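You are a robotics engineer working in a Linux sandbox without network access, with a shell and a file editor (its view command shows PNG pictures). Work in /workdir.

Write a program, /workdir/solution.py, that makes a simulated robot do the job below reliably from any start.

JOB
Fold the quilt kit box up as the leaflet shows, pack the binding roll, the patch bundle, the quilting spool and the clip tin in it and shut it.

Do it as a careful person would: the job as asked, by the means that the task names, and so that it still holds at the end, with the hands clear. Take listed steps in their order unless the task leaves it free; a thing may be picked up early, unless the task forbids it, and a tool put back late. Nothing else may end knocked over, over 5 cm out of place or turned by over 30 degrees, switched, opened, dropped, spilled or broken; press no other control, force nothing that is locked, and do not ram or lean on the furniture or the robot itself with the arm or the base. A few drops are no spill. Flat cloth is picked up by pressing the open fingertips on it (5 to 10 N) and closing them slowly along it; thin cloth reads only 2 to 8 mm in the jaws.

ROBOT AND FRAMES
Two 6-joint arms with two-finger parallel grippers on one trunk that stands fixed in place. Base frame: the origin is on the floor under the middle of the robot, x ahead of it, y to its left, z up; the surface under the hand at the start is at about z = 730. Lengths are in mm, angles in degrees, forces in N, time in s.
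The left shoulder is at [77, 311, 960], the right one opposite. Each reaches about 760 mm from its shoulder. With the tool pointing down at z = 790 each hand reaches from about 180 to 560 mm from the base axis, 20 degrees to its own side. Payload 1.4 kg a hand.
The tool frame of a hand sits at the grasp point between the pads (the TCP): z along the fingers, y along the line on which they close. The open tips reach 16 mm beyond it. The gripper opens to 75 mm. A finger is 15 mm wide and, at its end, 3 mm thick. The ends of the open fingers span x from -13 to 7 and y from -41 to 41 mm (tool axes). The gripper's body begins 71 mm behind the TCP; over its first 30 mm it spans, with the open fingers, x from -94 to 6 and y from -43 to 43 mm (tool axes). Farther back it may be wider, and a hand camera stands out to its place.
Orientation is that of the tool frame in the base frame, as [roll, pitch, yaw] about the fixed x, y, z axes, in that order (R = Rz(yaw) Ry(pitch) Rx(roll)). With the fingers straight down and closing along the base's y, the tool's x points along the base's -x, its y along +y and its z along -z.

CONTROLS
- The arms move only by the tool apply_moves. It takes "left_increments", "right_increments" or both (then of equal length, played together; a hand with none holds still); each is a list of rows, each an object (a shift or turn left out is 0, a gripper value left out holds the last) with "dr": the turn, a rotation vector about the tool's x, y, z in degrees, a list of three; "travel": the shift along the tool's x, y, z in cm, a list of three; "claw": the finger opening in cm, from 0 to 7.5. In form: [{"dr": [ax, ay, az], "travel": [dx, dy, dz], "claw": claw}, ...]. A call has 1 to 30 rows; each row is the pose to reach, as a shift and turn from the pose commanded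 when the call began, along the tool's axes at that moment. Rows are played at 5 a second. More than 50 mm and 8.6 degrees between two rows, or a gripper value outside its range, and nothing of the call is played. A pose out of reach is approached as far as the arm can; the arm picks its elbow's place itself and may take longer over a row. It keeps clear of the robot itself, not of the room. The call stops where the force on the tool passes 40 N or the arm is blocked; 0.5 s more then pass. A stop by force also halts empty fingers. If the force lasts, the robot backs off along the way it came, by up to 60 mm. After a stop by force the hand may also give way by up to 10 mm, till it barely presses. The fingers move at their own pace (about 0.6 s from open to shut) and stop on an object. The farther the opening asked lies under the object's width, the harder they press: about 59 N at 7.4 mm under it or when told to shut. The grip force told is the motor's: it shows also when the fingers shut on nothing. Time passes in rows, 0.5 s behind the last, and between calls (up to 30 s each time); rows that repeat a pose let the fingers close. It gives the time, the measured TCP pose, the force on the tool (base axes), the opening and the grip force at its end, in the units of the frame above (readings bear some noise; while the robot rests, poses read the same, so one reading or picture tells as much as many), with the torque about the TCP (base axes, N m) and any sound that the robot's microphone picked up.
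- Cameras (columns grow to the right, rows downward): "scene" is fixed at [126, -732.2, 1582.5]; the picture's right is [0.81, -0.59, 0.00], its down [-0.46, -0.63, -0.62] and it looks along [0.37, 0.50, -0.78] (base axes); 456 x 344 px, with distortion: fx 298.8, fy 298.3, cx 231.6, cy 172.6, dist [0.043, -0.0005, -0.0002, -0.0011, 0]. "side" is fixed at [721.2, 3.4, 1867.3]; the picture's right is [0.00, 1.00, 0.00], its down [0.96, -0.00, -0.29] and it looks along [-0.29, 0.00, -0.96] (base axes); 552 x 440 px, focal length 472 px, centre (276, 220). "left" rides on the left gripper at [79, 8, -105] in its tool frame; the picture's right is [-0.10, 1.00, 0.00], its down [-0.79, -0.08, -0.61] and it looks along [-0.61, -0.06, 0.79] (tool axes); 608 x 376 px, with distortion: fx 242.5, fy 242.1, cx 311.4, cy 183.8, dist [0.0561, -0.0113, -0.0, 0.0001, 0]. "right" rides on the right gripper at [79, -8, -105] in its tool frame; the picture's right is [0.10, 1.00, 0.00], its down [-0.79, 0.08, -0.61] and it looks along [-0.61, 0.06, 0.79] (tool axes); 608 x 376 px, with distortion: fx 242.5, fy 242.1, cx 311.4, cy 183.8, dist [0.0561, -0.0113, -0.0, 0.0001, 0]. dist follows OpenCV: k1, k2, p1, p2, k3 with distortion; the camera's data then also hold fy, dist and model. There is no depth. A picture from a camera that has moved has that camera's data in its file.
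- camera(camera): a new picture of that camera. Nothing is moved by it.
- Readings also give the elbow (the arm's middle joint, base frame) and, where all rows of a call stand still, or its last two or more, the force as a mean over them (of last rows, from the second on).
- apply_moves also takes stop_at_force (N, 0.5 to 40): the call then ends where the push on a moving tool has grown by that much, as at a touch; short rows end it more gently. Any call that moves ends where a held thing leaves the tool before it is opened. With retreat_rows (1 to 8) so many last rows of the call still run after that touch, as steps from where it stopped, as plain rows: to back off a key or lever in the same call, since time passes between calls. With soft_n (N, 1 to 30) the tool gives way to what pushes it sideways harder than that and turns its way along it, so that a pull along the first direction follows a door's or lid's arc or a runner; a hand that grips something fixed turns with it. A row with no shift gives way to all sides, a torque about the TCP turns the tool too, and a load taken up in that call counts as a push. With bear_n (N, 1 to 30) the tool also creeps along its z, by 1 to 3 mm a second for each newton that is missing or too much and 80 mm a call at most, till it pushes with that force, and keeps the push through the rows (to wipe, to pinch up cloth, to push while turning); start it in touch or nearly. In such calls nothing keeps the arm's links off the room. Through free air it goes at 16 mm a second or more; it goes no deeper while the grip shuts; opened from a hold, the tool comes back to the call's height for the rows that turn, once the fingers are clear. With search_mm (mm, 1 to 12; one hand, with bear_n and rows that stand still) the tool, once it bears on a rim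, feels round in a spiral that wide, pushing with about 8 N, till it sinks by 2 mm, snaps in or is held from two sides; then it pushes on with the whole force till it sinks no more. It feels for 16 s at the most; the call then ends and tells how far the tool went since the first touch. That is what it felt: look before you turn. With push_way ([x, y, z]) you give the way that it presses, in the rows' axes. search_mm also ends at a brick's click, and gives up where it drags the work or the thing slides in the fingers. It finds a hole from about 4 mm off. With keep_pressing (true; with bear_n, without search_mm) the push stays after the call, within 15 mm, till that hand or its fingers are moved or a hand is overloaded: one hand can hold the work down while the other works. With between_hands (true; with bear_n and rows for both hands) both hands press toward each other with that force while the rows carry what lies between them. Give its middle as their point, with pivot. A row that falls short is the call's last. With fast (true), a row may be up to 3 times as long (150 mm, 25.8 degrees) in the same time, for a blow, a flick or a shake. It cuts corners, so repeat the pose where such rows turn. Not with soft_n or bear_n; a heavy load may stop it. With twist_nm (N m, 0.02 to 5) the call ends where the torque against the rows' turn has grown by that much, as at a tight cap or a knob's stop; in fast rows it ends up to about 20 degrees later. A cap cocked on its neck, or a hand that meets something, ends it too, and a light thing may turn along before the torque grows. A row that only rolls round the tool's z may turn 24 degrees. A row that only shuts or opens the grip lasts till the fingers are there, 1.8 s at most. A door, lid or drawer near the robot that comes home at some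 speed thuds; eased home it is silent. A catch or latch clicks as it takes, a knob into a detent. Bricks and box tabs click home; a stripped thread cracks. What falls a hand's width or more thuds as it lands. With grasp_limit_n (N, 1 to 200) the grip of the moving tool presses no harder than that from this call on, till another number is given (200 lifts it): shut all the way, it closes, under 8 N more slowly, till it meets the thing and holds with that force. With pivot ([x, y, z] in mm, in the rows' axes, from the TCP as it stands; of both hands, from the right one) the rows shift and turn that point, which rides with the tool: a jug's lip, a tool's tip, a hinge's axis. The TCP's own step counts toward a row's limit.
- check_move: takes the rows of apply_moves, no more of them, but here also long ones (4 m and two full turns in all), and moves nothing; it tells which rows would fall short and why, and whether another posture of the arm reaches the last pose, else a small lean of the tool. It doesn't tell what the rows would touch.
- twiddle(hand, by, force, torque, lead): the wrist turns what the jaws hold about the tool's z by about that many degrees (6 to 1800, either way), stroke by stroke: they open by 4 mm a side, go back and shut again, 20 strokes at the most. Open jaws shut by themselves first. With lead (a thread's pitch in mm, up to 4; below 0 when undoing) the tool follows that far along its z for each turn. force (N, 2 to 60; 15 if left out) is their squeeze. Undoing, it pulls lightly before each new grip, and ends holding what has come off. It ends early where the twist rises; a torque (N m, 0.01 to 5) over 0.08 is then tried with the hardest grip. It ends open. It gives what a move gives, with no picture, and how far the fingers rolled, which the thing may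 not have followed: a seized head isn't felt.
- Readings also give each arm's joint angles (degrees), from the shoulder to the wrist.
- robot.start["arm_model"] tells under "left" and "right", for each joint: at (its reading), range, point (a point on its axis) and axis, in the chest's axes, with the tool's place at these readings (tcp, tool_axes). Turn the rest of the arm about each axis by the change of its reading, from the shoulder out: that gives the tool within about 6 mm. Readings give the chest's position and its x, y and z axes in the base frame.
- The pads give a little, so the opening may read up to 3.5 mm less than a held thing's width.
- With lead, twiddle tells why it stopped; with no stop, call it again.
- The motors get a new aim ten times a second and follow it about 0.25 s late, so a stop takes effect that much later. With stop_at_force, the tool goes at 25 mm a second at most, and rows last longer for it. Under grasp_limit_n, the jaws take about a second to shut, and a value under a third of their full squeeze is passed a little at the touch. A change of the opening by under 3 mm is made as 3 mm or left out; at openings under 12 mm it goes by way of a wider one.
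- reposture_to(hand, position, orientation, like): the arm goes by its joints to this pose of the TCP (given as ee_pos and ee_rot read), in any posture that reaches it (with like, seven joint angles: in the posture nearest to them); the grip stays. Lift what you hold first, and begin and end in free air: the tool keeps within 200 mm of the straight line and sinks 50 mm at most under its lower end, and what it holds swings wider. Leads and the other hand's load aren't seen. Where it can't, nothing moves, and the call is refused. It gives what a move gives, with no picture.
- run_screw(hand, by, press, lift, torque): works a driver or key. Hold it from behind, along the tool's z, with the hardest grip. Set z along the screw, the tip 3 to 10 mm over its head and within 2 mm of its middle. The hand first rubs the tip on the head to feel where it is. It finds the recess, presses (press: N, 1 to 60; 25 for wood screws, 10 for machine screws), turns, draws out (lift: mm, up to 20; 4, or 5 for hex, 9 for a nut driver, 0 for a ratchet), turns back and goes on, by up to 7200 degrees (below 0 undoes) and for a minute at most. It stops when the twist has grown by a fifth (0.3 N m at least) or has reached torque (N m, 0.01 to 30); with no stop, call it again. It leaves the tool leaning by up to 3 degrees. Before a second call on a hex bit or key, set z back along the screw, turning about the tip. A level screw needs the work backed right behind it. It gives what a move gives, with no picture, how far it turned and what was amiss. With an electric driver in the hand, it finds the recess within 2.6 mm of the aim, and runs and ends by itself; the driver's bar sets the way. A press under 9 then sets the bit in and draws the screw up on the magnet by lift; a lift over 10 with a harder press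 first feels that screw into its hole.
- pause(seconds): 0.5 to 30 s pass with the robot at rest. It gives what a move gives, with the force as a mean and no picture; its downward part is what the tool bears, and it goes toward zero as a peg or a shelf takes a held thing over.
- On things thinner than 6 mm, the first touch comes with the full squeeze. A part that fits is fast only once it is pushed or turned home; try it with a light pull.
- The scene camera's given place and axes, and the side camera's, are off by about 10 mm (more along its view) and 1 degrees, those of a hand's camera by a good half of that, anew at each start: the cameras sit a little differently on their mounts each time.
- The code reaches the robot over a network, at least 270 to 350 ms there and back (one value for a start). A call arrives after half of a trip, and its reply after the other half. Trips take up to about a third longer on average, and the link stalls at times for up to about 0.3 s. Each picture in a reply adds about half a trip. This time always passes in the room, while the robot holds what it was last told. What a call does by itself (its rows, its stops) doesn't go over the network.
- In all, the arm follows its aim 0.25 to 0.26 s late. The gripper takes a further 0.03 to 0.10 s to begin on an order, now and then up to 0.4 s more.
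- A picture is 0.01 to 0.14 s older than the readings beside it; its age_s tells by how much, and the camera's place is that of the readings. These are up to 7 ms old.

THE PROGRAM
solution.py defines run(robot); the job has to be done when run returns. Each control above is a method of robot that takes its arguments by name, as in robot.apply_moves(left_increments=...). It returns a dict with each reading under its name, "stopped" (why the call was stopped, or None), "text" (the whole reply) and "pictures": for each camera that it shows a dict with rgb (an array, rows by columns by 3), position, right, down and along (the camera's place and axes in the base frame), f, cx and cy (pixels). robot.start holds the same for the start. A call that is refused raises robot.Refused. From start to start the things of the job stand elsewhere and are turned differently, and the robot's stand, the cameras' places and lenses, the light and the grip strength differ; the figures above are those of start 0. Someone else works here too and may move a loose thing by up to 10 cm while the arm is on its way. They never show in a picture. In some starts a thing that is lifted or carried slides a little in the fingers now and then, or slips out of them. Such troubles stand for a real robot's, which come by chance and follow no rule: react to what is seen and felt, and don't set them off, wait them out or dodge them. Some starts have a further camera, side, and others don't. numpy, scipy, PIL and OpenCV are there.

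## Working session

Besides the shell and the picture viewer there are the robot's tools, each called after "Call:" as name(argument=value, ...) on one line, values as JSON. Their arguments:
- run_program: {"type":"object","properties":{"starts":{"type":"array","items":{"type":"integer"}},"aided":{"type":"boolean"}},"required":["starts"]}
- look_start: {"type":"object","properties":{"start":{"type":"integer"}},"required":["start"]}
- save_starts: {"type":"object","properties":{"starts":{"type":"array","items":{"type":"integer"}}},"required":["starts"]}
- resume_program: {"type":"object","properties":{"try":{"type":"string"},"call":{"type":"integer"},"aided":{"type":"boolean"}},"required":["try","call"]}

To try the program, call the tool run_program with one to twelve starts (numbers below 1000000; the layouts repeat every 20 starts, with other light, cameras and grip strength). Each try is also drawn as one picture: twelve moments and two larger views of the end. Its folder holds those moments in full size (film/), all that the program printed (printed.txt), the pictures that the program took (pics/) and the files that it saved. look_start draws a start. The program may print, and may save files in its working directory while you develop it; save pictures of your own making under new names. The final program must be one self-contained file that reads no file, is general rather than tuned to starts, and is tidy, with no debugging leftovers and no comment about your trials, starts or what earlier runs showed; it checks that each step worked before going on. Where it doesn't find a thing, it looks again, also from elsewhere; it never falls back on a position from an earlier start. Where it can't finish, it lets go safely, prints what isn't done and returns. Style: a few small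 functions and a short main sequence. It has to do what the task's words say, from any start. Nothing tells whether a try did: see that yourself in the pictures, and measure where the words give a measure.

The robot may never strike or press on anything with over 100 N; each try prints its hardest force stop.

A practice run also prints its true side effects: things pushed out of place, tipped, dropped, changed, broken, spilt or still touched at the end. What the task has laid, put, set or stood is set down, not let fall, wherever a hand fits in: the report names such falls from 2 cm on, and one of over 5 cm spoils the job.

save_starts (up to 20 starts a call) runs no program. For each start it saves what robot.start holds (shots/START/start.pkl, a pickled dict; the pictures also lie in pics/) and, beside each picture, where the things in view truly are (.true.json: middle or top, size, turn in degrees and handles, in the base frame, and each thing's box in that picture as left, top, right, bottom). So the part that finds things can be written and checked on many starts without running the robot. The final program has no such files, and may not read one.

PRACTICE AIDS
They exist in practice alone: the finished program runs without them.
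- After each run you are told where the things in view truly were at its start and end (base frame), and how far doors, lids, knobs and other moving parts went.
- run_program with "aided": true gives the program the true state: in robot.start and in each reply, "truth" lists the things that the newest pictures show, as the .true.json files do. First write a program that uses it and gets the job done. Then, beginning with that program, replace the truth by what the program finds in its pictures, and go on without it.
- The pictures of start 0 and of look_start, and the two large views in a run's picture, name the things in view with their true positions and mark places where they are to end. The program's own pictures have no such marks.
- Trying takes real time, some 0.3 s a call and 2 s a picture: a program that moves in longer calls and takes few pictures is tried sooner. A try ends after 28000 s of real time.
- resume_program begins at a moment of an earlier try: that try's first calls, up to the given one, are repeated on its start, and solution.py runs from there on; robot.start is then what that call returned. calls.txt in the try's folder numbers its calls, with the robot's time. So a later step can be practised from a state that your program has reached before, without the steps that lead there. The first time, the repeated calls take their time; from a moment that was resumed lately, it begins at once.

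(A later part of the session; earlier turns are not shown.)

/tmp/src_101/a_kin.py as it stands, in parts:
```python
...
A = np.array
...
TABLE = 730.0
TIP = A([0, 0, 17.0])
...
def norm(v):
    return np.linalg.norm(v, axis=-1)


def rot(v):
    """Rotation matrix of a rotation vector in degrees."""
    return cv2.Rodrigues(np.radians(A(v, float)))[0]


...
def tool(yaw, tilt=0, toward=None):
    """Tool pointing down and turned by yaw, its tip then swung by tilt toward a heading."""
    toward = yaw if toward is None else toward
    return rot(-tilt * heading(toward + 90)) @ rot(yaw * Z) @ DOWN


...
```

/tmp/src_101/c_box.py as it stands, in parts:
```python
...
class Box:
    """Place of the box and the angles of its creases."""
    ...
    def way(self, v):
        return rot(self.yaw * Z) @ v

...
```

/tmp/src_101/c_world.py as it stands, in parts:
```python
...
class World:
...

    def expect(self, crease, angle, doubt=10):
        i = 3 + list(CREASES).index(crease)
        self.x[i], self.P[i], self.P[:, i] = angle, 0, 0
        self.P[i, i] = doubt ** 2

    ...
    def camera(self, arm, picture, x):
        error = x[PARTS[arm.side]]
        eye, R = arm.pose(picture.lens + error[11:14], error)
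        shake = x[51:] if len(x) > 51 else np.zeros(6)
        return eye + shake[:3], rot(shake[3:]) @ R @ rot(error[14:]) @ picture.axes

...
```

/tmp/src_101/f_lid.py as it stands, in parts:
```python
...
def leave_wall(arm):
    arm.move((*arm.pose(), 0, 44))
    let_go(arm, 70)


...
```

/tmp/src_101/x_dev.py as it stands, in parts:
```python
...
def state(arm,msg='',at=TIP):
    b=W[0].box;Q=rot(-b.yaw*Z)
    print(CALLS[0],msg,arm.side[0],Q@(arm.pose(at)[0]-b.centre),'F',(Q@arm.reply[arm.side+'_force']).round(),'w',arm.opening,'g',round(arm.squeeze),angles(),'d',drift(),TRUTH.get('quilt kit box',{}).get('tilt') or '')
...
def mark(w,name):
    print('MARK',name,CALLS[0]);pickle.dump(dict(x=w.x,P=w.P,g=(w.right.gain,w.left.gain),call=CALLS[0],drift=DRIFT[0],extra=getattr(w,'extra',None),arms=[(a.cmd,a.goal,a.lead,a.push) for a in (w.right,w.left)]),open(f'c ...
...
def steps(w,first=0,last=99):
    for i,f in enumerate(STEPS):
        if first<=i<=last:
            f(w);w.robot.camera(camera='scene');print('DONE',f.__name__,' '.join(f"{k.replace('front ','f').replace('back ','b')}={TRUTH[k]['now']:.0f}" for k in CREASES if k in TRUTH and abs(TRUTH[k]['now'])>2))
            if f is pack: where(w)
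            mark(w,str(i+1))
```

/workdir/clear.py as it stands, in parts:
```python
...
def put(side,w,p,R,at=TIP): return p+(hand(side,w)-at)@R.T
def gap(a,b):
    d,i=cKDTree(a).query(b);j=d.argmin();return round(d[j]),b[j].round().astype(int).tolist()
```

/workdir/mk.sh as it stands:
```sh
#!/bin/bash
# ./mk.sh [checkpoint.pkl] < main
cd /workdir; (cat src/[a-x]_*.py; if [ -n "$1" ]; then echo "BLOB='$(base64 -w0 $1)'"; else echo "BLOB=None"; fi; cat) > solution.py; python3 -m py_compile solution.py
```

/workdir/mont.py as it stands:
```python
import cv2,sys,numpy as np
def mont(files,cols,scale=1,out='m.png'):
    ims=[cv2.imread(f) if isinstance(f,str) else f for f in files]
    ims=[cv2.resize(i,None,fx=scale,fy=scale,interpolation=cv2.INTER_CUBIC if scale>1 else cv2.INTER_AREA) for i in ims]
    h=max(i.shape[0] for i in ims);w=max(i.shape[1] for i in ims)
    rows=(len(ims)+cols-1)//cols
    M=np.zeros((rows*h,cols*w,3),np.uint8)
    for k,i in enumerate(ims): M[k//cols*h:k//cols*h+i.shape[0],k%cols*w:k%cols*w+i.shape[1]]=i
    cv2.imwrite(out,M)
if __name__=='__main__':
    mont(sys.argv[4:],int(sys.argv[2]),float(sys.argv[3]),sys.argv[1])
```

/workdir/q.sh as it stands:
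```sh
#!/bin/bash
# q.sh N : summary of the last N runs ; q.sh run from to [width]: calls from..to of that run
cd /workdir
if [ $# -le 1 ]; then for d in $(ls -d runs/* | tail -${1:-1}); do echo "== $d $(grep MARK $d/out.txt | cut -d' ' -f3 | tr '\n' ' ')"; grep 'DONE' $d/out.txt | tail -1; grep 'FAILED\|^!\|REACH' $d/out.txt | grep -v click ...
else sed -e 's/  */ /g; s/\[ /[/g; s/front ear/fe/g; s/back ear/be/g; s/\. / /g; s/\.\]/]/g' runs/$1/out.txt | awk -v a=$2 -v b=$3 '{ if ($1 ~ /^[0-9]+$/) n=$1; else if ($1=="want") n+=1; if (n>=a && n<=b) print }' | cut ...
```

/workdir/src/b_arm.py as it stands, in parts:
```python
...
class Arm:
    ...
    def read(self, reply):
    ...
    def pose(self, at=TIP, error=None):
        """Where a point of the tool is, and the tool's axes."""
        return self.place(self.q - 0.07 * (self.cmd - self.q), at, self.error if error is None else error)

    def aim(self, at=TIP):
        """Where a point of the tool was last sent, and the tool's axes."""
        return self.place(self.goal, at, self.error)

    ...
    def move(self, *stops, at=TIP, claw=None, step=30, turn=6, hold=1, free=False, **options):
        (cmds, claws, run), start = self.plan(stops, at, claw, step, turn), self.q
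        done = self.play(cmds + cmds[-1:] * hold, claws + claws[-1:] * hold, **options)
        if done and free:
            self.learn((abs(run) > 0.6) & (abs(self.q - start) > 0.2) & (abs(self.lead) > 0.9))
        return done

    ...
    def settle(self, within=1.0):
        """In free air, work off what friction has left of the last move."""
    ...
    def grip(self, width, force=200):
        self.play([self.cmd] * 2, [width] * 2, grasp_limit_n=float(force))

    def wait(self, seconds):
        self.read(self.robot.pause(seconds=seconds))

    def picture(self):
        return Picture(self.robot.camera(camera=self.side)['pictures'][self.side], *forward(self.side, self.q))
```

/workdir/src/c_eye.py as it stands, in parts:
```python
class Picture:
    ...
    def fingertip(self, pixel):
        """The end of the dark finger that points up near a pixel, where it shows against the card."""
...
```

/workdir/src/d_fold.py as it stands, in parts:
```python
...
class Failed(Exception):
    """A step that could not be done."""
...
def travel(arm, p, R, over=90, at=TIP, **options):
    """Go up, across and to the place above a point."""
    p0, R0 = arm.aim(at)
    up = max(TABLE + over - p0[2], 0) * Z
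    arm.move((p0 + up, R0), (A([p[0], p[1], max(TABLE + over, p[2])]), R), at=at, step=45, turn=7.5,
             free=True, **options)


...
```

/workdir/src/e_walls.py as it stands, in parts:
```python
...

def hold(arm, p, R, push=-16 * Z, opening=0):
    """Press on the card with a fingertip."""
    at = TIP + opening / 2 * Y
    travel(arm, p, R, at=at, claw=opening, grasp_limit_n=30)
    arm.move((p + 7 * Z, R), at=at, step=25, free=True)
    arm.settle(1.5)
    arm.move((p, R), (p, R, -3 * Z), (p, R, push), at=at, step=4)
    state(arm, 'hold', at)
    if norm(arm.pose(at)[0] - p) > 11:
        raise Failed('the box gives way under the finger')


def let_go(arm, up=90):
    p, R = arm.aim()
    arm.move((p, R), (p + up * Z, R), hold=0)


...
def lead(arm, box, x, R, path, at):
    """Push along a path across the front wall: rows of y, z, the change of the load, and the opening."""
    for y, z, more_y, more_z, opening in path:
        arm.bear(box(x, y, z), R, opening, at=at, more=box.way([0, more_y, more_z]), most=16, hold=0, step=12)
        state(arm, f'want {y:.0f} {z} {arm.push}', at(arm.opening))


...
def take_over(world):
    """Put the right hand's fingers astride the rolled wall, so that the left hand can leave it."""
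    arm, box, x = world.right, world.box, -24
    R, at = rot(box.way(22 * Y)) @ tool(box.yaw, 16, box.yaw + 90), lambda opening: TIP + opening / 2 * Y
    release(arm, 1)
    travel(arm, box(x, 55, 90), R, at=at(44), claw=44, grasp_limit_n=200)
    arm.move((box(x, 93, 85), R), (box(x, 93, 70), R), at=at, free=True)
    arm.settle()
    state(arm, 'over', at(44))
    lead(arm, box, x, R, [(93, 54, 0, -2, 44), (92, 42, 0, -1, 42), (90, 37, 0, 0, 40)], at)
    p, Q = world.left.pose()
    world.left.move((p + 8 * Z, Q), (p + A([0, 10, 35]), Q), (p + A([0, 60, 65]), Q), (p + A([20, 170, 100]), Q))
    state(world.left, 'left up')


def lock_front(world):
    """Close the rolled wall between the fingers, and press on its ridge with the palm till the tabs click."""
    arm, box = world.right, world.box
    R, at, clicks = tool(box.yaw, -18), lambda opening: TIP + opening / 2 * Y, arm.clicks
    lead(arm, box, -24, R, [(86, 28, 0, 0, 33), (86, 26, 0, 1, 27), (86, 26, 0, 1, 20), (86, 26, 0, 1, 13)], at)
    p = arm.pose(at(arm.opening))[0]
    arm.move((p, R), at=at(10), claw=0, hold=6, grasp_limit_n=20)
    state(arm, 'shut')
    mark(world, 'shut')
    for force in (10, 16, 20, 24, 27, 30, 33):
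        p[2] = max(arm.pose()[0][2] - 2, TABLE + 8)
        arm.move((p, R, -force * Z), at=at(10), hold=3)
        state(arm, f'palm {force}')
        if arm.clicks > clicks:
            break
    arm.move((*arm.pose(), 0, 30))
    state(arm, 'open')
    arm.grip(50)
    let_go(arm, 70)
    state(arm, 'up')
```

Call:
resume_program(try="102_start16", call=230, aided=true)

```text
start 16: the program ran to its end; ended at 570 s after 50 calls; force stops 0; side effects: none; picture: runs/104_start16/film.png
truly, at the start (base frame, mm): quilt kit box middle [431.0, -170.0, 731.0], turned 176.0 degrees; binding roll middle [299.0, 189.0, 753.0], turned -90.0 degrees; quilt kit box inside top [431.0, -172.0, 733.0], turned 176.0 degrees; patch bundle middle [423.0, 125.0, 749.0], turned -86.0 degrees; quilting spool middle [326.0, 117.0, 755.0], turned -90.0 degrees; clip tin middle [401.0, 195.0, 747.0], turned -93.0 degrees; quilt kit box right front ear middle [321.0, -52.0, 731.0], turned to -0.0 degrees (shut 90.0, open 0.0); quilt kit box right side middle [313.0, -161.0, 731.0], turned to 0.0 degrees (shut 90.0, open 0.0); parts board middle [361.0, 157.0, 734.0], turned -90.0 degrees; quilt kit box front wall middle [439.0, -61.0, 731.0], turned to -0.0 degrees (shut 90.0, open 0.0); quilt kit box right back ear middle [305.0, -270.0, 731.0], turned to 0.0 degrees (shut 90.0, open 0.0); quilt kit box wall top middle [441.0, -33.0, 731.0], turned to -0.0 degrees (shut 90.0, open 0.0); quilt kit box inner wall middle [444.0, -5.0, 731.0], turned to -0.0 degrees (shut 90.0, open 0.0); quilt kit box back wall middle [423.0, -279.0, 731.0], turned to -0.0 degrees (shut 90.0, open 0.0); quilt kit box right lid wing middle [307.0, -378.0, 731.0], turned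 to 0.0 degrees (shut 90.0, open 0.0); quilt kit box left front ear middle [558.0, -69.0, 731.0], turned to -0.0 degrees (shut 90.0, open 0.0)
truly, at the end (base frame, mm): quilt kit box middle [375.0, -235.0, 732.0], turned -179.0 degrees; binding roll middle [299.0, 189.0, 753.0], turned -90.0 degrees; quilt kit box inside top [375.0, -237.0, 733.0], turned -179.0 degrees; patch bundle middle [423.0, 125.0, 749.0], turned -86.0 degrees; quilting spool middle [326.0, 117.0, 755.0], turned -90.0 degrees; clip tin middle [401.0, 195.0, 747.0], turned -93.0 degrees; quilt kit box wall top middle [372.0, -120.0, 775.0], turned to 35.8 degrees (shut 90.0, open 0.0); quilt kit box right back ear middle [310.0, -325.0, 756.0], turned to 73.7 degrees (shut 90.0, open 0.0); quilt kit box inner wall middle [373.0, -144.0, 784.0], turned to 78.1 degrees (shut 90.0, open 0.0); quilt kit box front wall middle [373.0, -135.0, 751.0], turned to 52.2 degrees (shut 90.0, open 0.0); quilt kit box right front ear middle [309.0, -154.0, 756.0], turned to 87.5 degrees (shut 90.0, open 0.0); quilt kit box back wall middle [377.0, -344.0, 731.0], turned to -0.0 degrees (shut 90.0, open 0.0); quilt kit box right side middle [281.0, -237.0, 757.0], turned to 90.1 degrees (shut 90.0, open 0.0); parts board middle [361.0, 157.0, 734.0], turned -90.0 degrees; quilt kit box left back ear middle [446.0, -325.0, 758.0], turned to 67.8 degrees (shut 90.0, open 0.0); quilt kit box left front ear middle [439.0, -150.0, 759.0], turned to 83.9 degrees (shut 90.0, open 0.0)
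truly, parts that move: quilt kit box right front ear turns from 90 (shut) to 0 (open) degrees: -0 at the start, -0 to 90.4 on the way, 87.5 at the end; quilt kit box right side turns from 90 (shut) to 0 (open) degrees: 0 at the start, 0 to 90.1 on the way, 90.1 at the end; quilt kit box front wall turns from 90 (shut) to 0 (open) degrees: -0 at the start, -0 to 90.6 on the way, 52.2 at the end; quilt kit box right back ear turns from 90 (shut) to 0 (open) degrees: 0 at the start, 0 to 74.1 on the way, 73.7 at the end; quilt kit box wall top turns from 90 (shut) to 0 (open) degrees: -0 at the start, -0 to 61.1 on the way, 35.8 at the end; quilt kit box inner wall turns from 90 (shut) to 0 (open) degrees: -0 at the start, -0 to 135.3 on the way, 78.1 at the end; quilt kit box back wall turns from 90 (shut) to 0 (open) degrees: -0 at the start, -0.1 to -0 on the way, -0 at the end; quilt kit box right lid wing turns from 90 (shut) to 0 (open) degrees: 0 at the start, 0 to 0 on the way, 0 at the end
```

```bash
cd /workdir && ./q.sh 104_start16 230 290 175 | sed '/ l \[/s/ F \[[^]]*\]//; s/w 0.0 g 1[0-9]//'
```

```text
235 start l [-61.3 201.7 5.2]  inner=22 side-=86 fe-=84 be-=74 side+=85 fe+=83 be+=68 d [-7.3 2.3 -0.6] 
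237 want 181 7 [0.4 -1.6 -0.9] l [-59.6 180.9 8.8]  d [-7.3 2.3 -0.6] 
238 want 173 9 [1 -6.2 -2.3] l [-60.5 180.5 6.6]  d [-7.3 2.3 -0.6] 
239 want 169 16 [0.7 -7.5 -0.5] l [-60.7 179.8 7.8]  inner=26 d [-7.3 2.3 -0.1] 
240 want 165 25 [1.3 -6.9 -0.8] l [-59.9 160.8 30.5]  top=11 inner=48 d [-7.3 2.3 -0.1] 
241 want 157 40 [0.4 -2.8 0.5] l [-58.4 151 42.9]  front=10 d [-7.3 2.3 -0.1] 
242 want 148 55 [-0.4 -2.2 1.7] l [-58.6 147.8 52.1]  front=20 inner=42 d [-7.3 2.3 -0.1] 
243 want 135 67 [-0.9 -2 2.1] l [-58.7 135.3 65.7]  front=33 top=9 d [-7.3 2.3 -0.1] 
244 want 120 76 [-1 -1.7 1.5] l [-58.9 114.7 81.6]  front=49 d [-7.3 2.3 -0.1] 
245 want 104 82 [-0.5 -2.1 -0.3] l [-58.8 96.7 92.8]  front=60 d [-7.3 2.3 -0.1] 
246 want 87 84 [-0.6 -2.2 -1.1] l [-58.6 85.3 87.5]  front=69 inner=41 fe-=87 fe+=86 d [-7.3 2.3 -0.1] 
248 want 70 83 [-0.7 -1.9 -1.7] l [-58.6 66.5 86.9]  front=82 fe-=88 side+=90 fe+=89 d [-7.3 2.3 -0.1] 
249 want 61 80 [-0.6 -2.9 -4.1] l [-59.6 56.4 84.7]  front=89 d [-7.3 2.3 -0.1] 
250 want 55 73 [-1.3 -0.5 -5.6] l [-59.8 47 76.1]  front=90 top=13 inner=53 fe-=90 d [-7.3 2.3 -0.1] 
251 want 52 63 [-1.9 2.5 -5.6] l [-59.7 46.2 65.3]  front=88 inner=77 d [-7.3 2.3 -0.1] 
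252 want 52 54 [-2 3.9 -6.1] l [-59.5 53 52.9]  front=82 inner=108 fe-=89 d [-7.3 2.3 -0.1] 
253 want 54 46 [-2.4 4.4 -5.9] l [-58.7 54.6 43.8]  front=86 inner=124 side-=89 d [-7.3 2.3 -0.1] 
254 want 54 46 [-2.9 4.9 -5.2] l [-58.8 54.5 43.8]  d [-7.3 2.3 -0.1] 
257 over r [-24.5 93.8 69.6] F [-1 -0 2] w 43.7 g 0 top=11 d [-7.3 2.3 -0.1] 
258 want 93 54 [0.2 -0.4 -0.8] r [-24 93 49.5] F [0 0 2] w 43.7 g 0 d [-7.3 2.3 -0.1] 
259 want 92 42 [0 -0.6 -2.2] r [-22.9 93.3 43.6] F [1 -1 5] w 41.0 g 2 inner=127 d [-7.3 2.3 -0.6] 
260 want 90 37 [-0.3 -0.5 -3.8] r [-22.8 92.6 43.7] F [-1 1 8] w 41.0 g 1 d [-7.3 2.3 -0.6] 
261 left up l [-34.1 225.2 143.7]  front=88 inner=130 d [-7.3 2.3 -0.6] 
MARK over 261
262 want 86 28 [0 -0.3 -3.6] r [-27.3 84.4 27.9] F [-8 -2 6] w 33.1 g 1 top=8 inner=132 side+=88 d [-8.3 1.3 -1.3] 
263 want 86 26 [0.2 0.4 -2.9] r [-27.2 81 27 ] F [-7 -4 5] w 26.1 g 5 front=90 top=12 inner=135 d [-7.3 -1.7 -0.8] 
! 264 right ['stopped in row 1 (right hand): the held thing left the tool; the commanded pose is now the measured one']
265 want 86 26 [0.4 0.8 -2.2] r [-26.9 82.7 27.2] F [-8 -4 4] w 20.3 g 2 top=26 inner=130 d [-7.3 -0.7 -1.3] 
266 want 86 26 [0.6 1 -1.4] r [-25.9 85.8 27.1] F [-6 -4 2] w 14.4 g 13 top=38 inner=128 d [-6.3 3.3 -0.6] 
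267 shut r [-26.5 79.4 27.1] F [8 1 -0] w 12.9 g 16 top=42 d [-7.3 3.3 -0.6] 
MARK shut 267
268 palm 10 r [-25.6 80.3 26 ] F [2 -0 10] w 10.9 g 16 top=48 inner=125 d [-7.3 3.3 -0.6] 
269 palm 16 r [-25.9 81.1 24.8] F [1 -1 18] w 8.6 g 17 top=57 inner=122 side+=89 d [-7.3 3.3 -0.6] 
270 palm 20 r [-25.9 81.1 24.7] F [-2 -2 22] w 8.6 g 16 top=60 inner=120 d [-7.3 3.3 -0.6] 
271 palm 24 r [-26.2 81.2 23.6] F [2 -0 25] w 9.0 g 17 d [-7.3 3.3 -0.6] 
272 palm 27 r [-26.7 81.2 20.3] F [2 -0 25] w 9.0 g 18 d [-7.3 3.3 -0.6] 
273 palm 30 r [-27.3 81.2 13.8] F [3 1 27] w 9.0 g 18 d [-7.3 3.3 -0.6] 
274 palm 33 r [-28.2 80.8 12.1] F [1 0 31] w 9.0 g 16 d [-7.3 3.3 -0.6] 
275 open r [-24 82.5 11.4] F [-4 -2 2] w 28.5 g 1 front=88 top=53 inner=102 d [-7.3 12.3 -1.8] 1
277 up r [-24.8 84.1 79.3] F [-1 -0 -3] w 49.5 g 0 front=52 top=36 inner=78 side+=86 fe+=84 d [-7.3 -3.7 -0.1] 
279 look r 131 18 [373.1 -207.8 0.6] moved [-1.7 19.6 -0.3] d [-5.6 -23.2 0.2] front=90(52) top=89(36) inner=90(78) be-=62(74) side+=89(86) fe+=90(84) be+=64(68)
DONE fold_front front=52 top=36 inner=78 side-=90 fear-=88 bear-=74 side+=86 fear+=84 bear+=68
MARK 4 280
```

```bash
cd /workdir && ./mk.sh runs/104_start16/ck_over.pkl <<E
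def main(world):
    arm, box = world.right, world.box
    R, at, clicks = tool(box.yaw, -30), lambda opening: TIP + opening / 2 * Y, arm.clicks
    lead(arm, box, -24, R, [(86, 32, 0, 0, 33), (86, 30, 0, 1, 27), (86, 30, 0, 1, 20), (86, 30, 0, 1, 13)], at)
    arm.grip(0,50)
    state(arm, 'shut')
    p = arm.pose()[0]
    arm.grip(13)
    state(arm, 'eased')
    for force in (6, 10, 16, 20, 24, 27, 30, 33):
        p[2] = max(arm.pose()[0][2] - 2, TABLE + 6)
        arm.move((p, R, -force * Z), hold=3)
        state(arm, f"palm {force} {arm.reply['right_torque']}")
        if arm.clicks > clicks:
            break
    arm.picture();world.robot.camera(camera='scene')
    travel(world.left,box(20,260,90),tool(-90,45));world.left.picture()
E
```

```text
(no output)
```

Call:
resume_program(try="104_start16", call=261, aided=true)

```text
start 16: the program ran to its end; ended at 567 s after 19 calls; force stops 0; side effects: kit box front is still touched; kit box inner is still touched; kit box roll is still touched; kit box left side is still touched; picture: runs/105_start16/film.png
truly, at the start (base frame, mm): quilt kit box middle [431.0, -170.0, 731.0], turned 176.0 degrees; binding roll middle [299.0, 189.0, 753.0], turned -90.0 degrees; quilt kit box inside top [431.0, -172.0, 733.0], turned 176.0 degrees; patch bundle middle [423.0, 125.0, 749.0], turned -86.0 degrees; quilting spool middle [326.0, 117.0, 755.0], turned -90.0 degrees; clip tin middle [401.0, 195.0, 747.0], turned -93.0 degrees; quilt kit box right front ear middle [321.0, -52.0, 731.0], turned to -0.0 degrees (shut 90.0, open 0.0); quilt kit box right side middle [313.0, -161.0, 731.0], turned to 0.0 degrees (shut 90.0, open 0.0); parts board middle [361.0, 157.0, 734.0], turned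 -90.0 degrees; quilt kit box front wall middle [439.0, -61.0, 731.0], turned to -0.0 degrees (shut 90.0, open 0.0); quilt kit box right back ear middle [305.0, -270.0, 731.0], turned to 0.0 degrees (shut 90.0, open 0.0); quilt kit box wall top middle [441.0, -33.0, 731.0], turned to -0.0 degrees (shut 90.0, open 0.0); quilt kit box inner wall middle [444.0, -5.0, 731.0], turned to -0.0 degrees (shut 90.0, open 0.0); quilt kit box back wall middle [423.0, -279.0, 731.0], turned to -0.0 degrees (shut 90.0, open 0.0); quilt kit box right lid wing middle [307.0, -378.0, 731.0], turned to 0.0 degrees (shut 90.0, open 0.0); quilt kit box left front ear middle [558.0, -69.0, 731.0], turned to -0.0 degrees (shut 90.0, open 0.0)
truly, at the end (base frame, mm): quilt kit box middle [382.0, -226.0, 732.0], turned -179.0 degrees; binding roll middle [299.0, 189.0, 753.0], turned -90.0 degrees; quilt kit box inside top [382.0, -228.0, 733.0], turned -179.0 degrees; patch bundle middle [423.0, 125.0, 749.0], turned -86.0 degrees; quilting spool middle [326.0, 117.0, 755.0], turned -90.0 degrees; clip tin middle [401.0, 195.0, 747.0], turned -93.0 degrees; quilt kit box wall top middle [381.0, -145.0, 784.0], turned to 42.9 degrees (shut 90.0, open 0.0); quilt kit box inner wall middle [381.0, -152.0, 762.0], turned to 125.2 degrees (shut 90.0, open 0.0); quilt kit box front wall middle [381.0, -142.0, 757.0], turned to 90.4 degrees (shut 90.0, open 0.0); quilt kit box right front ear middle [317.0, -146.0, 756.0], turned to 89.9 degrees (shut 90.0, open 0.0); quilt kit box left front ear middle [446.0, -144.0, 757.0], turned to 89.9 degrees (shut 90.0, open 0.0); quilt kit box right side middle [289.0, -228.0, 757.0], turned to 90.1 degrees (shut 90.0, open 0.0); quilt kit box left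 side middle [476.0, -224.0, 757.0], turned to 88.7 degrees (shut 90.0, open 0.0); parts board middle [361.0, 157.0, 734.0], turned -90.0 degrees; quilt kit box right back ear middle [317.0, -316.0, 757.0], turned to 73.7 degrees (shut 90.0, open 0.0); quilt kit box left back ear middle [452.0, -316.0, 757.0], turned to 67.8 degrees (shut 90.0, open 0.0)
truly, parts that move: quilt kit box right front ear turns from 90 (shut) to 0 (open) degrees: -0 at the start, -0 to 90.4 on the way, 89.9 at the end; quilt kit box right side turns from 90 (shut) to 0 (open) degrees: 0 at the start, 0 to 90.1 on the way, 90.1 at the end; quilt kit box front wall turns from 90 (shut) to 0 (open) degrees: -0 at the start, -0 to 90.7 on the way, 90.4 at the end; quilt kit box right back ear turns from 90 (shut) to 0 (open) degrees: 0 at the start, 0 to 74.1 on the way, 73.7 at the end; quilt kit box wall top turns from 90 (shut) to 0 (open) degrees: -0 at the start, -0 to 43.2 on the way, 42.9 at the end; quilt kit box inner wall turns from 90 (shut) to 0 (open) degrees: -0 at the start, -0 to 135.6 on the way, 125.2 at the end; quilt kit box back wall turns from 90 (shut) to 0 (open) degrees: -0 at the start, -0.8 to 0.2 on the way, -0.2 at the end; quilt kit box right lid wing turns from 90 (shut) to 0 (open) degrees: 0 at the start, 0 to 0 on the way, 0 at the end
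```

```bash
cd /workdir && ./q.sh 105_start16 230 290 175 | sed '/ l \[/s/ F \[[^]]*\]//; s/w 0.0 g 1[0-9]//'; ls runs/105_start16/pics | tail
```

```text
262 want 86 32 [-1.4 -0.3 -3.9] r [-15.7 85.7 30.5] F [-7 -3 6] w 33.1 g 2 front=89 top=7 inner=132 side-=89 fe-=90 be-=74 side+=88 fe+=90 be+=68 d [1.7 2.3 -0.1] 1
263 want 86 30 [-2.6 0.3 -3.6] r [-17.5 82.8 31.2] F [-7 -4 7] w 26.9 g 1 top=13 d [1.7 -0.7 0.5] 
264 want 86 30 [-3.7 1.1 -3.4] r [-17.4 82.1 31.2] F [-5 -5 6] w 21.1 g 9 top=16 inner=136 d [0.7 -0.7 -0.1] 
265 want 86 30 [-4.2 1.3 -3.2] r [-22.5 86 33.1] F [-6 -5 7] w 15.2 g 18 top=31 inner=131 d [-4.3 3.3 -0.1] 1
266 shut r [-23.2 79.3 33.5] F [-5 -4 6] w 12.1 g 44 top=40 inner=129 d [-5.3 2.3 0.4] 1
267 eased r [-26.4 81.3 35.1] F [-4 -2 5] w 14.0 g 13 top=33 d [-8.3 5.3 -0.6] 
! 268 right ['stopped in row 5 (right hand): the held thing left the tool; the commanded pose is now the measured one']
269 palm 6 [-0.03, 0.09, -0.12] r [-24.8 80.3 36.2] F [-8 -3 3] w 14.0 g 7 d [-6.3 5.3 -1.3] 
270 palm 10 [-0.05, 0.12, -0.08] r [-21.4 80.7 35.4] F [-9 -3 6] w 14.0 g 7 d [-3.3 6.3 -1.3] 
271 palm 16 [-0.15, 0.11, -0.05] r [-21 80.9 34.6] F [-6 -1 12] w 13.7 g 5 top=37 d [-3.3 6.3 -1.3] 
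272 palm 20 [0.18, -1.34, -0.18] r [-21 81.3 33.2] F [-13 -5 18] w 13.7 g 5 top=39 inner=127 d [-3.3 6.3 -1.3] 
273 palm 24 [0.1, -2.15, -0.26] r [-20.4 80.2 33.5] F [-10 -4 26] w 13.7 g 5 d [-2.3 5.3 -0.8] 
274 palm 27 [0.18, -1.78, -0.3] r [-20.2 80.5 33.4] F [-9 -4 26] w 13.7 g 4 d [-2.3 5.3 -0.8] 
275 palm 30 [0.17, -2.07, -0.33] r [-19.8 79.7 33.1] F [-9 -3 29] w 13.3 g 4 top=40 d [-1.3 5.3 -0.6] 
276 palm 33 [0.15, -2.6, -0.3] r [-19.3 79.7 32.8] F [-12 -2 32] w 13.3 g 4 d [-1.3 5.3 -0.6] 
323_right.json
323_right.png
324_scene.json
324_scene.png
326_left.json
326_left.png
```

```bash
cd /workdir && python3 mont.py m.png 1 1.6 runs/105_start16/pics/326_left.png
```

```text
(no output)
```

View /workdir/m.png

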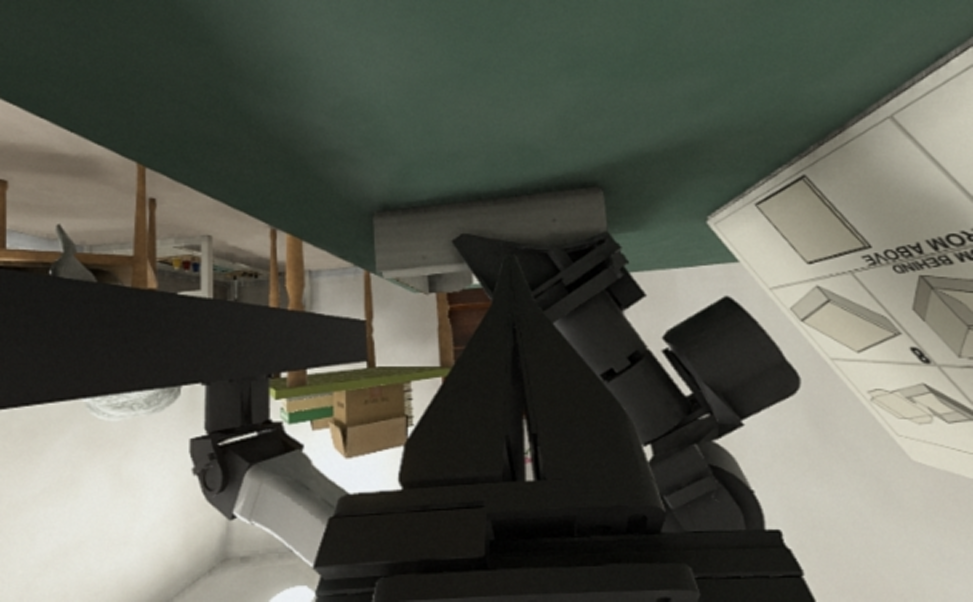

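```bash
cd /workdir && ./mk.sh runs/104_start16/ck_over.pkl <<E
def main(world):
    arm, box, left = world.right, world.box, world.left
    R, at, clicks = tool(box.yaw, -8), lambda opening: TIP + opening / 2 * Y, arm.clicks
    lead(arm, box, -24, R, [(86, 24, 0, 0, 33), (86, 20, 0, 1, 27), (86, 19, 0, 1, 20), (86, 19, 0, 1, 13)], at)
    arm.grip(0,20)
    state(arm, 'shut')
    p = arm.pose()[0]
    arm.move((p,R,-6*Z))
    mark(world,'shut')
    Q=tool(-170,50,-88);face=A([0,6,0.]);r=A([p[0],p[1],TABLE+56])+box.way([-42,-3,0])
    travel(left,r,Q,at=face,claw=0,grasp_limit_n=60)
    left.move((r+8*Z,Q),at=face,free=True);left.settle(1.5)
    state(left,'over',face)
    left.move((r,Q),(r,Q,-3*Z),at=face,step=4)
    for force in (10, 15, 19, 22, 25,28):
        left.move((r, Q, -force * Z), at=face,hold=5)
        state(left, f"ridge {force}",face);state(arm)
        if left.clicks: break
    p = arm.pose()[0]
    for force in (12,18,24):
        if left.clicks+arm.clicks: break
        arm.move((p,R,-force*Z),hold=5);state(arm,f'{force}')
E
```

```text
(no output)
```

Call:
resume_program(try="104_start16", call=261, aided=true)

```text
start 16: the program ran to its end; ended at 577 s after 22 calls; force stops 0; side effects: kit box front is still touched; kit box inner is still touched; kit box roll is still touched; picture: runs/106_start16/film.png
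truly, at the start (base frame, mm): quilt kit box middle [431.0, -170.0, 731.0], turned 176.0 degrees; binding roll middle [299.0, 189.0, 753.0], turned -90.0 degrees; quilt kit box inside top [431.0, -172.0, 733.0], turned 176.0 degrees; patch bundle middle [423.0, 125.0, 749.0], turned -86.0 degrees; quilting spool middle [326.0, 117.0, 755.0], turned -90.0 degrees; clip tin middle [401.0, 195.0, 747.0], turned -93.0 degrees; quilt kit box right front ear middle [321.0, -52.0, 731.0], turned to -0.0 degrees (shut 90.0, open 0.0); quilt kit box right side middle [313.0, -161.0, 731.0], turned to 0.0 degrees (shut 90.0, open 0.0); parts board middle [361.0, 157.0, 734.0], turned -90.0 degrees; quilt kit box front wall middle [439.0, -61.0, 731.0], turned to -0.0 degrees (shut 90.0, open 0.0); quilt kit box right back ear middle [305.0, -270.0, 731.0], turned to 0.0 degrees (shut 90.0, open 0.0); quilt kit box wall top middle [441.0, -33.0, 731.0], turned to -0.0 degrees (shut 90.0, open 0.0); quilt kit box inner wall middle [444.0, -5.0, 731.0], turned to -0.0 degrees (shut 90.0, open 0.0); quilt kit box back wall middle [423.0, -279.0, 731.0], turned to -0.0 degrees (shut 90.0, open 0.0); quilt kit box right lid wing middle [307.0, -378.0, 731.0], turned to 0.0 degrees (shut 90.0, open 0.0); quilt kit box left front ear middle [558.0, -69.0, 731.0], turned to -0.0 degrees (shut 90.0, open 0.0)
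truly, at the end (base frame, mm): quilt kit box middle [381.0, -229.0, 732.0], turned -180.0 degrees; binding roll middle [299.0, 189.0, 753.0], turned -90.0 degrees; quilt kit box inside top [381.0, -230.0, 733.0], turned -180.0 degrees; patch bundle middle [423.0, 125.0, 749.0], turned -86.0 degrees; quilting spool middle [326.0, 117.0, 755.0], turned -90.0 degrees; clip tin middle [401.0, 195.0, 747.0], turned -93.0 degrees; quilt kit box inner wall middle [380.0, -151.0, 760.0], turned to 119.0 degrees (shut 90.0, open 0.0); quilt kit box front wall middle [380.0, -145.0, 757.0], turned to 90.5 degrees (shut 90.0, open 0.0); quilt kit box wall top middle [380.0, -148.0, 783.0], turned to 60.5 degrees (shut 90.0, open 0.0); quilt kit box right side middle [288.0, -229.0, 757.0], turned to 90.1 degrees (shut 90.0, open 0.0); quilt kit box left side middle [475.0, -228.0, 757.0], turned to 89.5 degrees (shut 90.0, open 0.0); quilt kit box right back ear middle [315.0, -318.0, 757.0], turned to 73.9 degrees (shut 90.0, open 0.0); quilt kit box back wall middle [382.0, -338.0, 732.0], turned to -0.1 degrees (shut 90.0, open 0.0); quilt kit box left back ear middle [449.0, -319.0, 757.0], turned to 68.0 degrees (shut 90.0, open 0.0); quilt kit box lid middle [383.0, -442.0, 731.0], turned to 0.1 degrees (shut 90.0, open 0.0); quilt kit box right lid wing middle [274.0, -446.0, 732.0], turned to 0.2 degrees (shut 90.0, open 0.0)
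truly, parts that move: quilt kit box right front ear turns from 90 (shut) to 0 (open) degrees: -0 at the start, -0 to -0 on the way, -0 at the end; quilt kit box right side turns from 90 (shut) to 0 (open) degrees: 0 at the start, 0 to 90.1 on the way, 90.1 at the end; quilt kit box front wall turns from 90 (shut) to 0 (open) degrees: -0 at the start, -0 to 90.6 on the way, 90.5 at the end; quilt kit box right back ear turns from 90 (shut) to 0 (open) degrees: 0 at the start, 0 to 74 on the way, 73.9 at the end; quilt kit box wall top turns from 90 (shut) to 0 (open) degrees: -0 at the start, -0 to 60.8 on the way, 60.5 at the end; quilt kit box inner wall turns from 90 (shut) to 0 (open) degrees: -0 at the start, -0 to 136 on the way, 119 at the end; quilt kit box back wall turns from 90 (shut) to 0 (open) degrees: -0 at the start, -0.3 to -0 on the way, -0.1 at the end; quilt kit box right lid wing turns from 90 (shut) to 0 (open) degrees: 0 at the start, 0 to 0.2 on the way, 0.2 at the end
```

```bash
cd /workdir && ./q.sh 106_start16 230 300 175 | sed 's/w 0.0 g 1[0-9]//'
```

```text
262 want 86 24 [0.5 -0.4 -3.2] r [-32.2 83.6 22.7] F [7 2 1] w 31.6 g 1 front=90 top=8 inner=136 side-=89 be-=74 side+=88 be+=68 d [-16.3 -1.7 -4.1] 
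263 want 86 20 [1.1 0.2 -2.8] r [-31.7 80.9 21.5] F [-3 -2 6] w 26.9 g 6 top=13 d [-14.3 -2.7 -3 ] 
! 264 right ['stopped in row 1 (right hand): the held thing left the tool; the commanded pose is now the measured one']
265 want 86 19 [1.1 0.7 -2.6] r [-25.5 83 21 ] F [-8 -5 5] w 19.9 g 6 top=27 inner=132 d [-6.3 0.3 -1.9] 
266 want 86 19 [1 1.2 -2.4] r [-23.8 83.4 21.1] F [-8 -4 5] w 14.4 g 12 top=40 inner=128 d [-3.3 0.3 -1.3] 
267 shut r [-21.7 78.1 20.9] F [-6 -5 4] w 13.3 g 16 top=43 d [-1.3 2.3 -1.3] 
MARK shut 268
273 over l [-55 65.7 72.3] F [3 -4 -3]  top=59 inner=121 d [-1.3 2.3 -0.8] 
275 ridge 10 l [-55.6 64.5 67 ] F [-1 2 13]  d [-1.3 2.3 -0.8] 
275 r [-21.1 77.7 20.6] F [-5 -2 6] w 12.1 g 16 d [-1.3 2.3 -0.8] 
276 ridge 15 l [-55.3 64.7 66.7] F [-2 1 16]  d [-1.3 2.3 -0.8] 
276 r [-21.1 77.7 20.6] F [-5 -2 6] w 12.1 g 16 d [-1.3 2.3 -0.8] 
277 ridge 19 l [-55.6 65.9 65.6] F [-2 4 22]  top=60 d [-1.3 2.3 -0.8] 
277 r [-21.1 77.7 20.6] F [-5 -2 6] w 12.1 g 16 d [-1.3 2.3 -0.8] 
278 ridge 22 l [-56.3 67 62 ] F [-2 3 21]  inner=119 d [-1.3 2.3 -0.8] 
278 r [-21.1 77.7 20.6] F [-5 -2 6] w 12.1 g 16 d [-1.3 2.3 -0.8] 
279 ridge 25 l [-56.9 66.7 61.6] F [-1 2 24]  d [-1.3 2.3 -0.8] 
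279 r [-21.1 77.7 20.6] F [-5 -2 6] w 12.1 g 16 d [-1.3 2.3 -0.8] 
! 280 left ['stopped in row 6 (left hand): the arm was blocked; the commanded pose is now the measured one']
280 ridge 28 l [-57.6 68.8 61.6] F [1 0 2]  d [-1.3 2.3 -0.8] 
280 r [-21.1 77.7 20.6] F [-5 -2 6] w 12.1 g 16 d [-1.3 2.3 -0.8] 
281 12 r [-21.1 79.8 20.1] F [-4 -1 6] w 8.6 g 18 d [-1.3 2.3 -0.8] 
282 18 r [-20.6 79.5 20 ] F [0 2 9] w 8.6 g 17 d [-1.3 2.3 -0.8] 
283 24 r [-20.8 79.6 20 ] F [1 1 16] w 8.6 g 17 d [-1.3 2.3 -0.8] 
```

```bash
cd /workdir && ./mk.sh runs/106_start16/ck_shut.pkl <<E
def main(world):
    arm, box, left = world.right, world.box, world.left
    p,R = arm.aim()
    Q=tool(-170,46,-88);face=A([0,6,0.]);r=A([p[0],p[1],TABLE+60])+box.way([-42,-3,0])
    travel(left,r,Q,at=face,claw=0,grasp_limit_n=60)
    left.move((r+16*Z,Q),at=face,free=True);left.settle(1.5)
    state(left,'over',face)
    left.move((r,Q),(r,Q,-3*Z),at=face,step=4)
    state(left,'on',face)
    for force in (12, 21):
        left.move((r, Q, -force * Z), at=face,hold=5)
        state(left, f"ridge {force}",face)
    arm.wait(1);state(arm);arm.picture()
    p = arm.pose()[0]
    for force in (14,22,28):
        if left.clicks+arm.clicks: break
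        arm.move((p,R,-force*Z),hold=5);state(arm,f'{force}')
    arm.move((p,R,-14*Z))
    arm.grip(13);state(arm,'13')
    arm.wait(3);state(arm)
    arm.grip(0,12);state(arm,'again')
E
```

```text
(no output)
```

Call:
resume_program(try="106_start16", call=268, aided=true)

```text
start 16: the program ran to its end; ended at 578 s after 16 calls; force stops 0; side effects: kit box is still touched; kit box front is still touched; kit box inner is still touched; kit box roll is still touched; picture: runs/107_start16/film.png
truly, at the start (base frame, mm): quilt kit box middle [431.0, -170.0, 731.0], turned 176.0 degrees; binding roll middle [299.0, 189.0, 753.0], turned -90.0 degrees; quilt kit box inside top [431.0, -172.0, 733.0], turned 176.0 degrees; patch bundle middle [423.0, 125.0, 749.0], turned -86.0 degrees; quilting spool middle [326.0, 117.0, 755.0], turned -90.0 degrees; clip tin middle [401.0, 195.0, 747.0], turned -93.0 degrees; quilt kit box right front ear middle [321.0, -52.0, 731.0], turned to -0.0 degrees (shut 90.0, open 0.0); quilt kit box right side middle [313.0, -161.0, 731.0], turned to 0.0 degrees (shut 90.0, open 0.0); parts board middle [361.0, 157.0, 734.0], turned -90.0 degrees; quilt kit box front wall middle [439.0, -61.0, 731.0], turned to -0.0 degrees (shut 90.0, open 0.0); quilt kit box right back ear middle [305.0, -270.0, 731.0], turned to 0.0 degrees (shut 90.0, open 0.0); quilt kit box wall top middle [441.0, -33.0, 731.0], turned to -0.0 degrees (shut 90.0, open 0.0); quilt kit box inner wall middle [444.0, -5.0, 731.0], turned to -0.0 degrees (shut 90.0, open 0.0); quilt kit box back wall middle [423.0, -279.0, 731.0], turned to -0.0 degrees (shut 90.0, open 0.0); quilt kit box right lid wing middle [307.0, -378.0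, 731.0], turned to 0.0 degrees (shut 90.0, open 0.0); quilt kit box left front ear middle [558.0, -69.0, 731.0], turned to -0.0 degrees (shut 90.0, open 0.0)
truly, at the end (base frame, mm): quilt kit box middle [381.0, -230.0, 732.0], turned -180.0 degrees; binding roll middle [299.0, 189.0, 753.0], turned -90.0 degrees; quilt kit box inside top [381.0, -231.0, 733.0], turned -180.0 degrees; patch bundle middle [423.0, 125.0, 749.0], turned -86.0 degrees; quilting spool middle [326.0, 117.0, 755.0], turned -90.0 degrees; clip tin middle [401.0, 195.0, 747.0], turned -93.0 degrees; quilt kit box front wall middle [381.0, -146.0, 757.0], turned to 90.3 degrees (shut 90.0, open 0.0); quilt kit box inner wall middle [381.0, -152.0, 758.0], turned to 100.3 degrees (shut 90.0, open 0.0); quilt kit box wall top middle [381.0, -149.0, 782.0], turned to 80.1 degrees (shut 90.0, open 0.0); quilt kit box right side middle [288.0, -230.0, 757.0], turned to 90.1 degrees (shut 90.0, open 0.0); quilt kit box left side middle [475.0, -229.0, 757.0], turned to 89.5 degrees (shut 90.0, open 0.0); quilt kit box right back ear middle [315.0, -319.0, 756.0], turned to 73.9 degrees (shut 90.0, open 0.0); quilt kit box back wall middle [382.0, -339.0, 732.0], turned to -0.0 degrees (shut 90.0, open 0.0); quilt kit box left back ear middle [449.0, -320.0, 757.0], turned to 68.0 degrees (shut 90.0, open 0.0); quilt kit box lid middle [382.0, -443.0, 732.0], turned to -0.0 degrees (shut 90.0, open 0.0); quilt kit box right lid wing middle [274.0, -447.0, 732.0], turned to 0.2 degrees (shut 90.0, open 0.0)
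truly, parts that move: quilt kit box right front ear turns from 90 (shut) to 0 (open) degrees: -0 at the start, -0 to -0 on the way, -0 at the end; quilt kit box right side turns from 90 (shut) to 0 (open) degrees: 0 at the start, 0 to 90.1 on the way, 90.1 at the end; quilt kit box front wall turns from 90 (shut) to 0 (open) degrees: -0 at the start, -0 to 90.6 on the way, 90.3 at the end; quilt kit box right back ear turns from 90 (shut) to 0 (open) degrees: 0 at the start, 0 to 74 on the way, 73.9 at the end; quilt kit box wall top turns from 90 (shut) to 0 (open) degrees: -0 at the start, -0 to 80.1 on the way, 80.1 at the end; quilt kit box inner wall turns from 90 (shut) to 0 (open) degrees: -0 at the start, -0 to 136 on the way, 100.3 at the end; quilt kit box back wall turns from 90 (shut) to 0 (open) degrees: -0 at the start, -0.1 to -0 on the way, -0 at the end; quilt kit box right lid wing turns from 90 (shut) to 0 (open) degrees: 0 at the start, 0 to 0.2 on the way, 0.2 at the end
```

```bash
cd /workdir && ./q.sh 107_start16 230 300 175 | sed 's/w 0.0 g 1[0-9]//'; ls runs/107_start16/pics | tail -2
```

```text
273 over l [-58.3 72.5 74.4] F [5 -5 -4]  front=90 top=59 inner=121 side-=90 be-=74 side+=90 be+=68 d [-1.3 2.3 -1.3] 
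274 on l [-57.2 67.9 67.2] F [1 1 6]  d [-1.3 2.3 -0.8] 
275 ridge 12 l [-57.1 67.1 67.6] F [-1 3 16]  d [-1.3 2.3 -0.8] 
276 ridge 21 l [-57.9 68.7 64.8] F [-1 3 23]  top=60 d [-1.3 2.3 -0.8] 
277 r [-20.9 79.2 18.8] F [-5 -1 6] w 8.6 g 18 inner=119 d [-1.3 2.3 -0.8] 
279 14 r [-21 79.4 18.8] F [-1 -0 13] w 9.0 g 18 top=63 inner=117 d [-1.3 2.3 -0.8] 
! 280 right ['heard: click, click']
280 22 r [-20.9 79.2 17.2] F [-1 -0 20] w 9.0 g 19 top=80 inner=101 d [-1.3 2.3 -0.8] 
282 13 r [-14.8 79.8 4 ] F [0 -1 8] w 12.9 g 0 d [-1.3 2.3 -0.8] 
283 r [-14.8 79.8 4 ] F [1 -1 9] w 12.9 g 0 d [-1.3 2.3 -0.8] 
284 again r [-14.7 79.6 4.3] F [2 0 10] w 9.0 g 12 d [-1.3 1.3 -0.8] 
326_right.json
326_right.png
```

```bash
cd /workdir
python3 - <<'E'
s=open('src/e_walls.py').read()
s=s.replace("world.right, world.box, -24\n    R, at = rot(box.way(22 * Y))","world.right, world.box, 5\n    R, at = rot(box.way(12 * Y))")
a=s.index('def lock_front')
s=s[:a]+'''def lock_front(world):
    """Close the rolled wall in the right hand, and press it down with both till its tabs click."""
    left, right, box = world.left, world.right, world.box
    R, Q, clicks = tool(box.yaw, -8), tool(-170, 46, -88), world.clicks()
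    lead(right, box, 5, R, [(86, 24, 0, 0, 33), (86, 22, 0, 1, 27), (86, 22, 0, 1, 20), (86, 22, 0, 1, 13)],
         lambda opening: TIP + opening / 2 * Y)
    right.grip(0, 26)
    state(right, 'shut')
    p = right.pose()[0]
    right.move((p, R, -6 * Z))
    ridge = A([p[0], p[1], TABLE + 54])
    hold(left, ridge + box.way([-55, -14, -2]), Q, -21 * Z, 20)
    for force in (16, 22, 26, 29, 29, 29):
        right.move((p, R, -force * Z), hold=10)
        state(right, f'press {force}')
        if world.clicks() > clicks:
            break
    let_go(left, 40)
    left.move((ridge + box.way([-55, 120, 80]), Q))
    right.move((right.pose()[0], R))
    leave_wall(right)
    if world.clicks() == clicks:
        raise Failed('the front wall does not lock')
    hold(right, ridge, tool(box.yaw + 75), -26 * Z)
    let_go(right, 30)
'''
s=s.replace('''def hold(arm, p, R, push=-16 * Z, opening=0):
    """Press on the card with a fingertip."""
    at = TIP + opening / 2 * Y
    travel(arm, p, R, at=at, claw=opening, grasp_limit_n=30)
    arm.move((p + 7 * Z, R), at=at, step=25, free=True)
    arm.settle(1.5)
    arm.move((p, R), (p, R, -3 * Z), (p, R, push), at=at, step=4)
    state(arm, 'hold', at)
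    if norm(arm.pose(at)[0] - p) > 11:
''','''def hold(arm, p, R, push=-16 * Z, clear=7):
    """Press on the card with the shut fingers."""
    travel(arm, p, R, claw=0, grasp_limit_n=30)
    arm.move((p + clear * Z, R), step=25, free=True)
    arm.settle(1.5)
    arm.move((p, R), (p, R, -3 * Z), (p, R, push), step=4)
    state(arm, 'hold')
    if norm(arm.pose()[0] - p) > clear + 5:
''')
open('src/e_walls.py','w').write(s)
s=open('src/c_world.py').read()
s=s.replace("    def expect(","    def clicks(self):\n        return self.left.clicks + self.right.clicks\n\n    def expect(")
open('src/c_world.py','w').write(s)
E
cat > t.py <<'E'
exec(open('clear.py').read())
box=Box([371,-220],0)
R=rot(box.way(12*Y))@tool(0,16,90)
P=np.vstack([put('right',44,box(5,93,z),R,TIP+22*Y) for z in (85,60,37)])
print(gap(put('left',0,box(-60,50,48),tool(-165,38,-75),TIP+2*Y),P))
P=put('right',9,box(5,81,22),tool(0,-8))
print([gap(put('left',0,box(-50,60,z),tool(-170,46,-88)),P) for z in (52,90)])
P=put('right',55,box(42,-45,3),rot(20*X)@tool(90),TIP+27*Y)
print([gap(put('left',0,box(-60,46,z),tool(-165,38,-75)),P) for z in (52,90)])
E
python3 t.py
./mk.sh runs/102_start16/ck_3.pkl <<E
def main(w): steps(w,3)
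E
```

```text
(25, [384, -124, 883])
[(2, [291, -125, 882]), (2, [325, -130, 877])]
[(88, [390, -202, 829]), (79, [390, -202, 829])]
```

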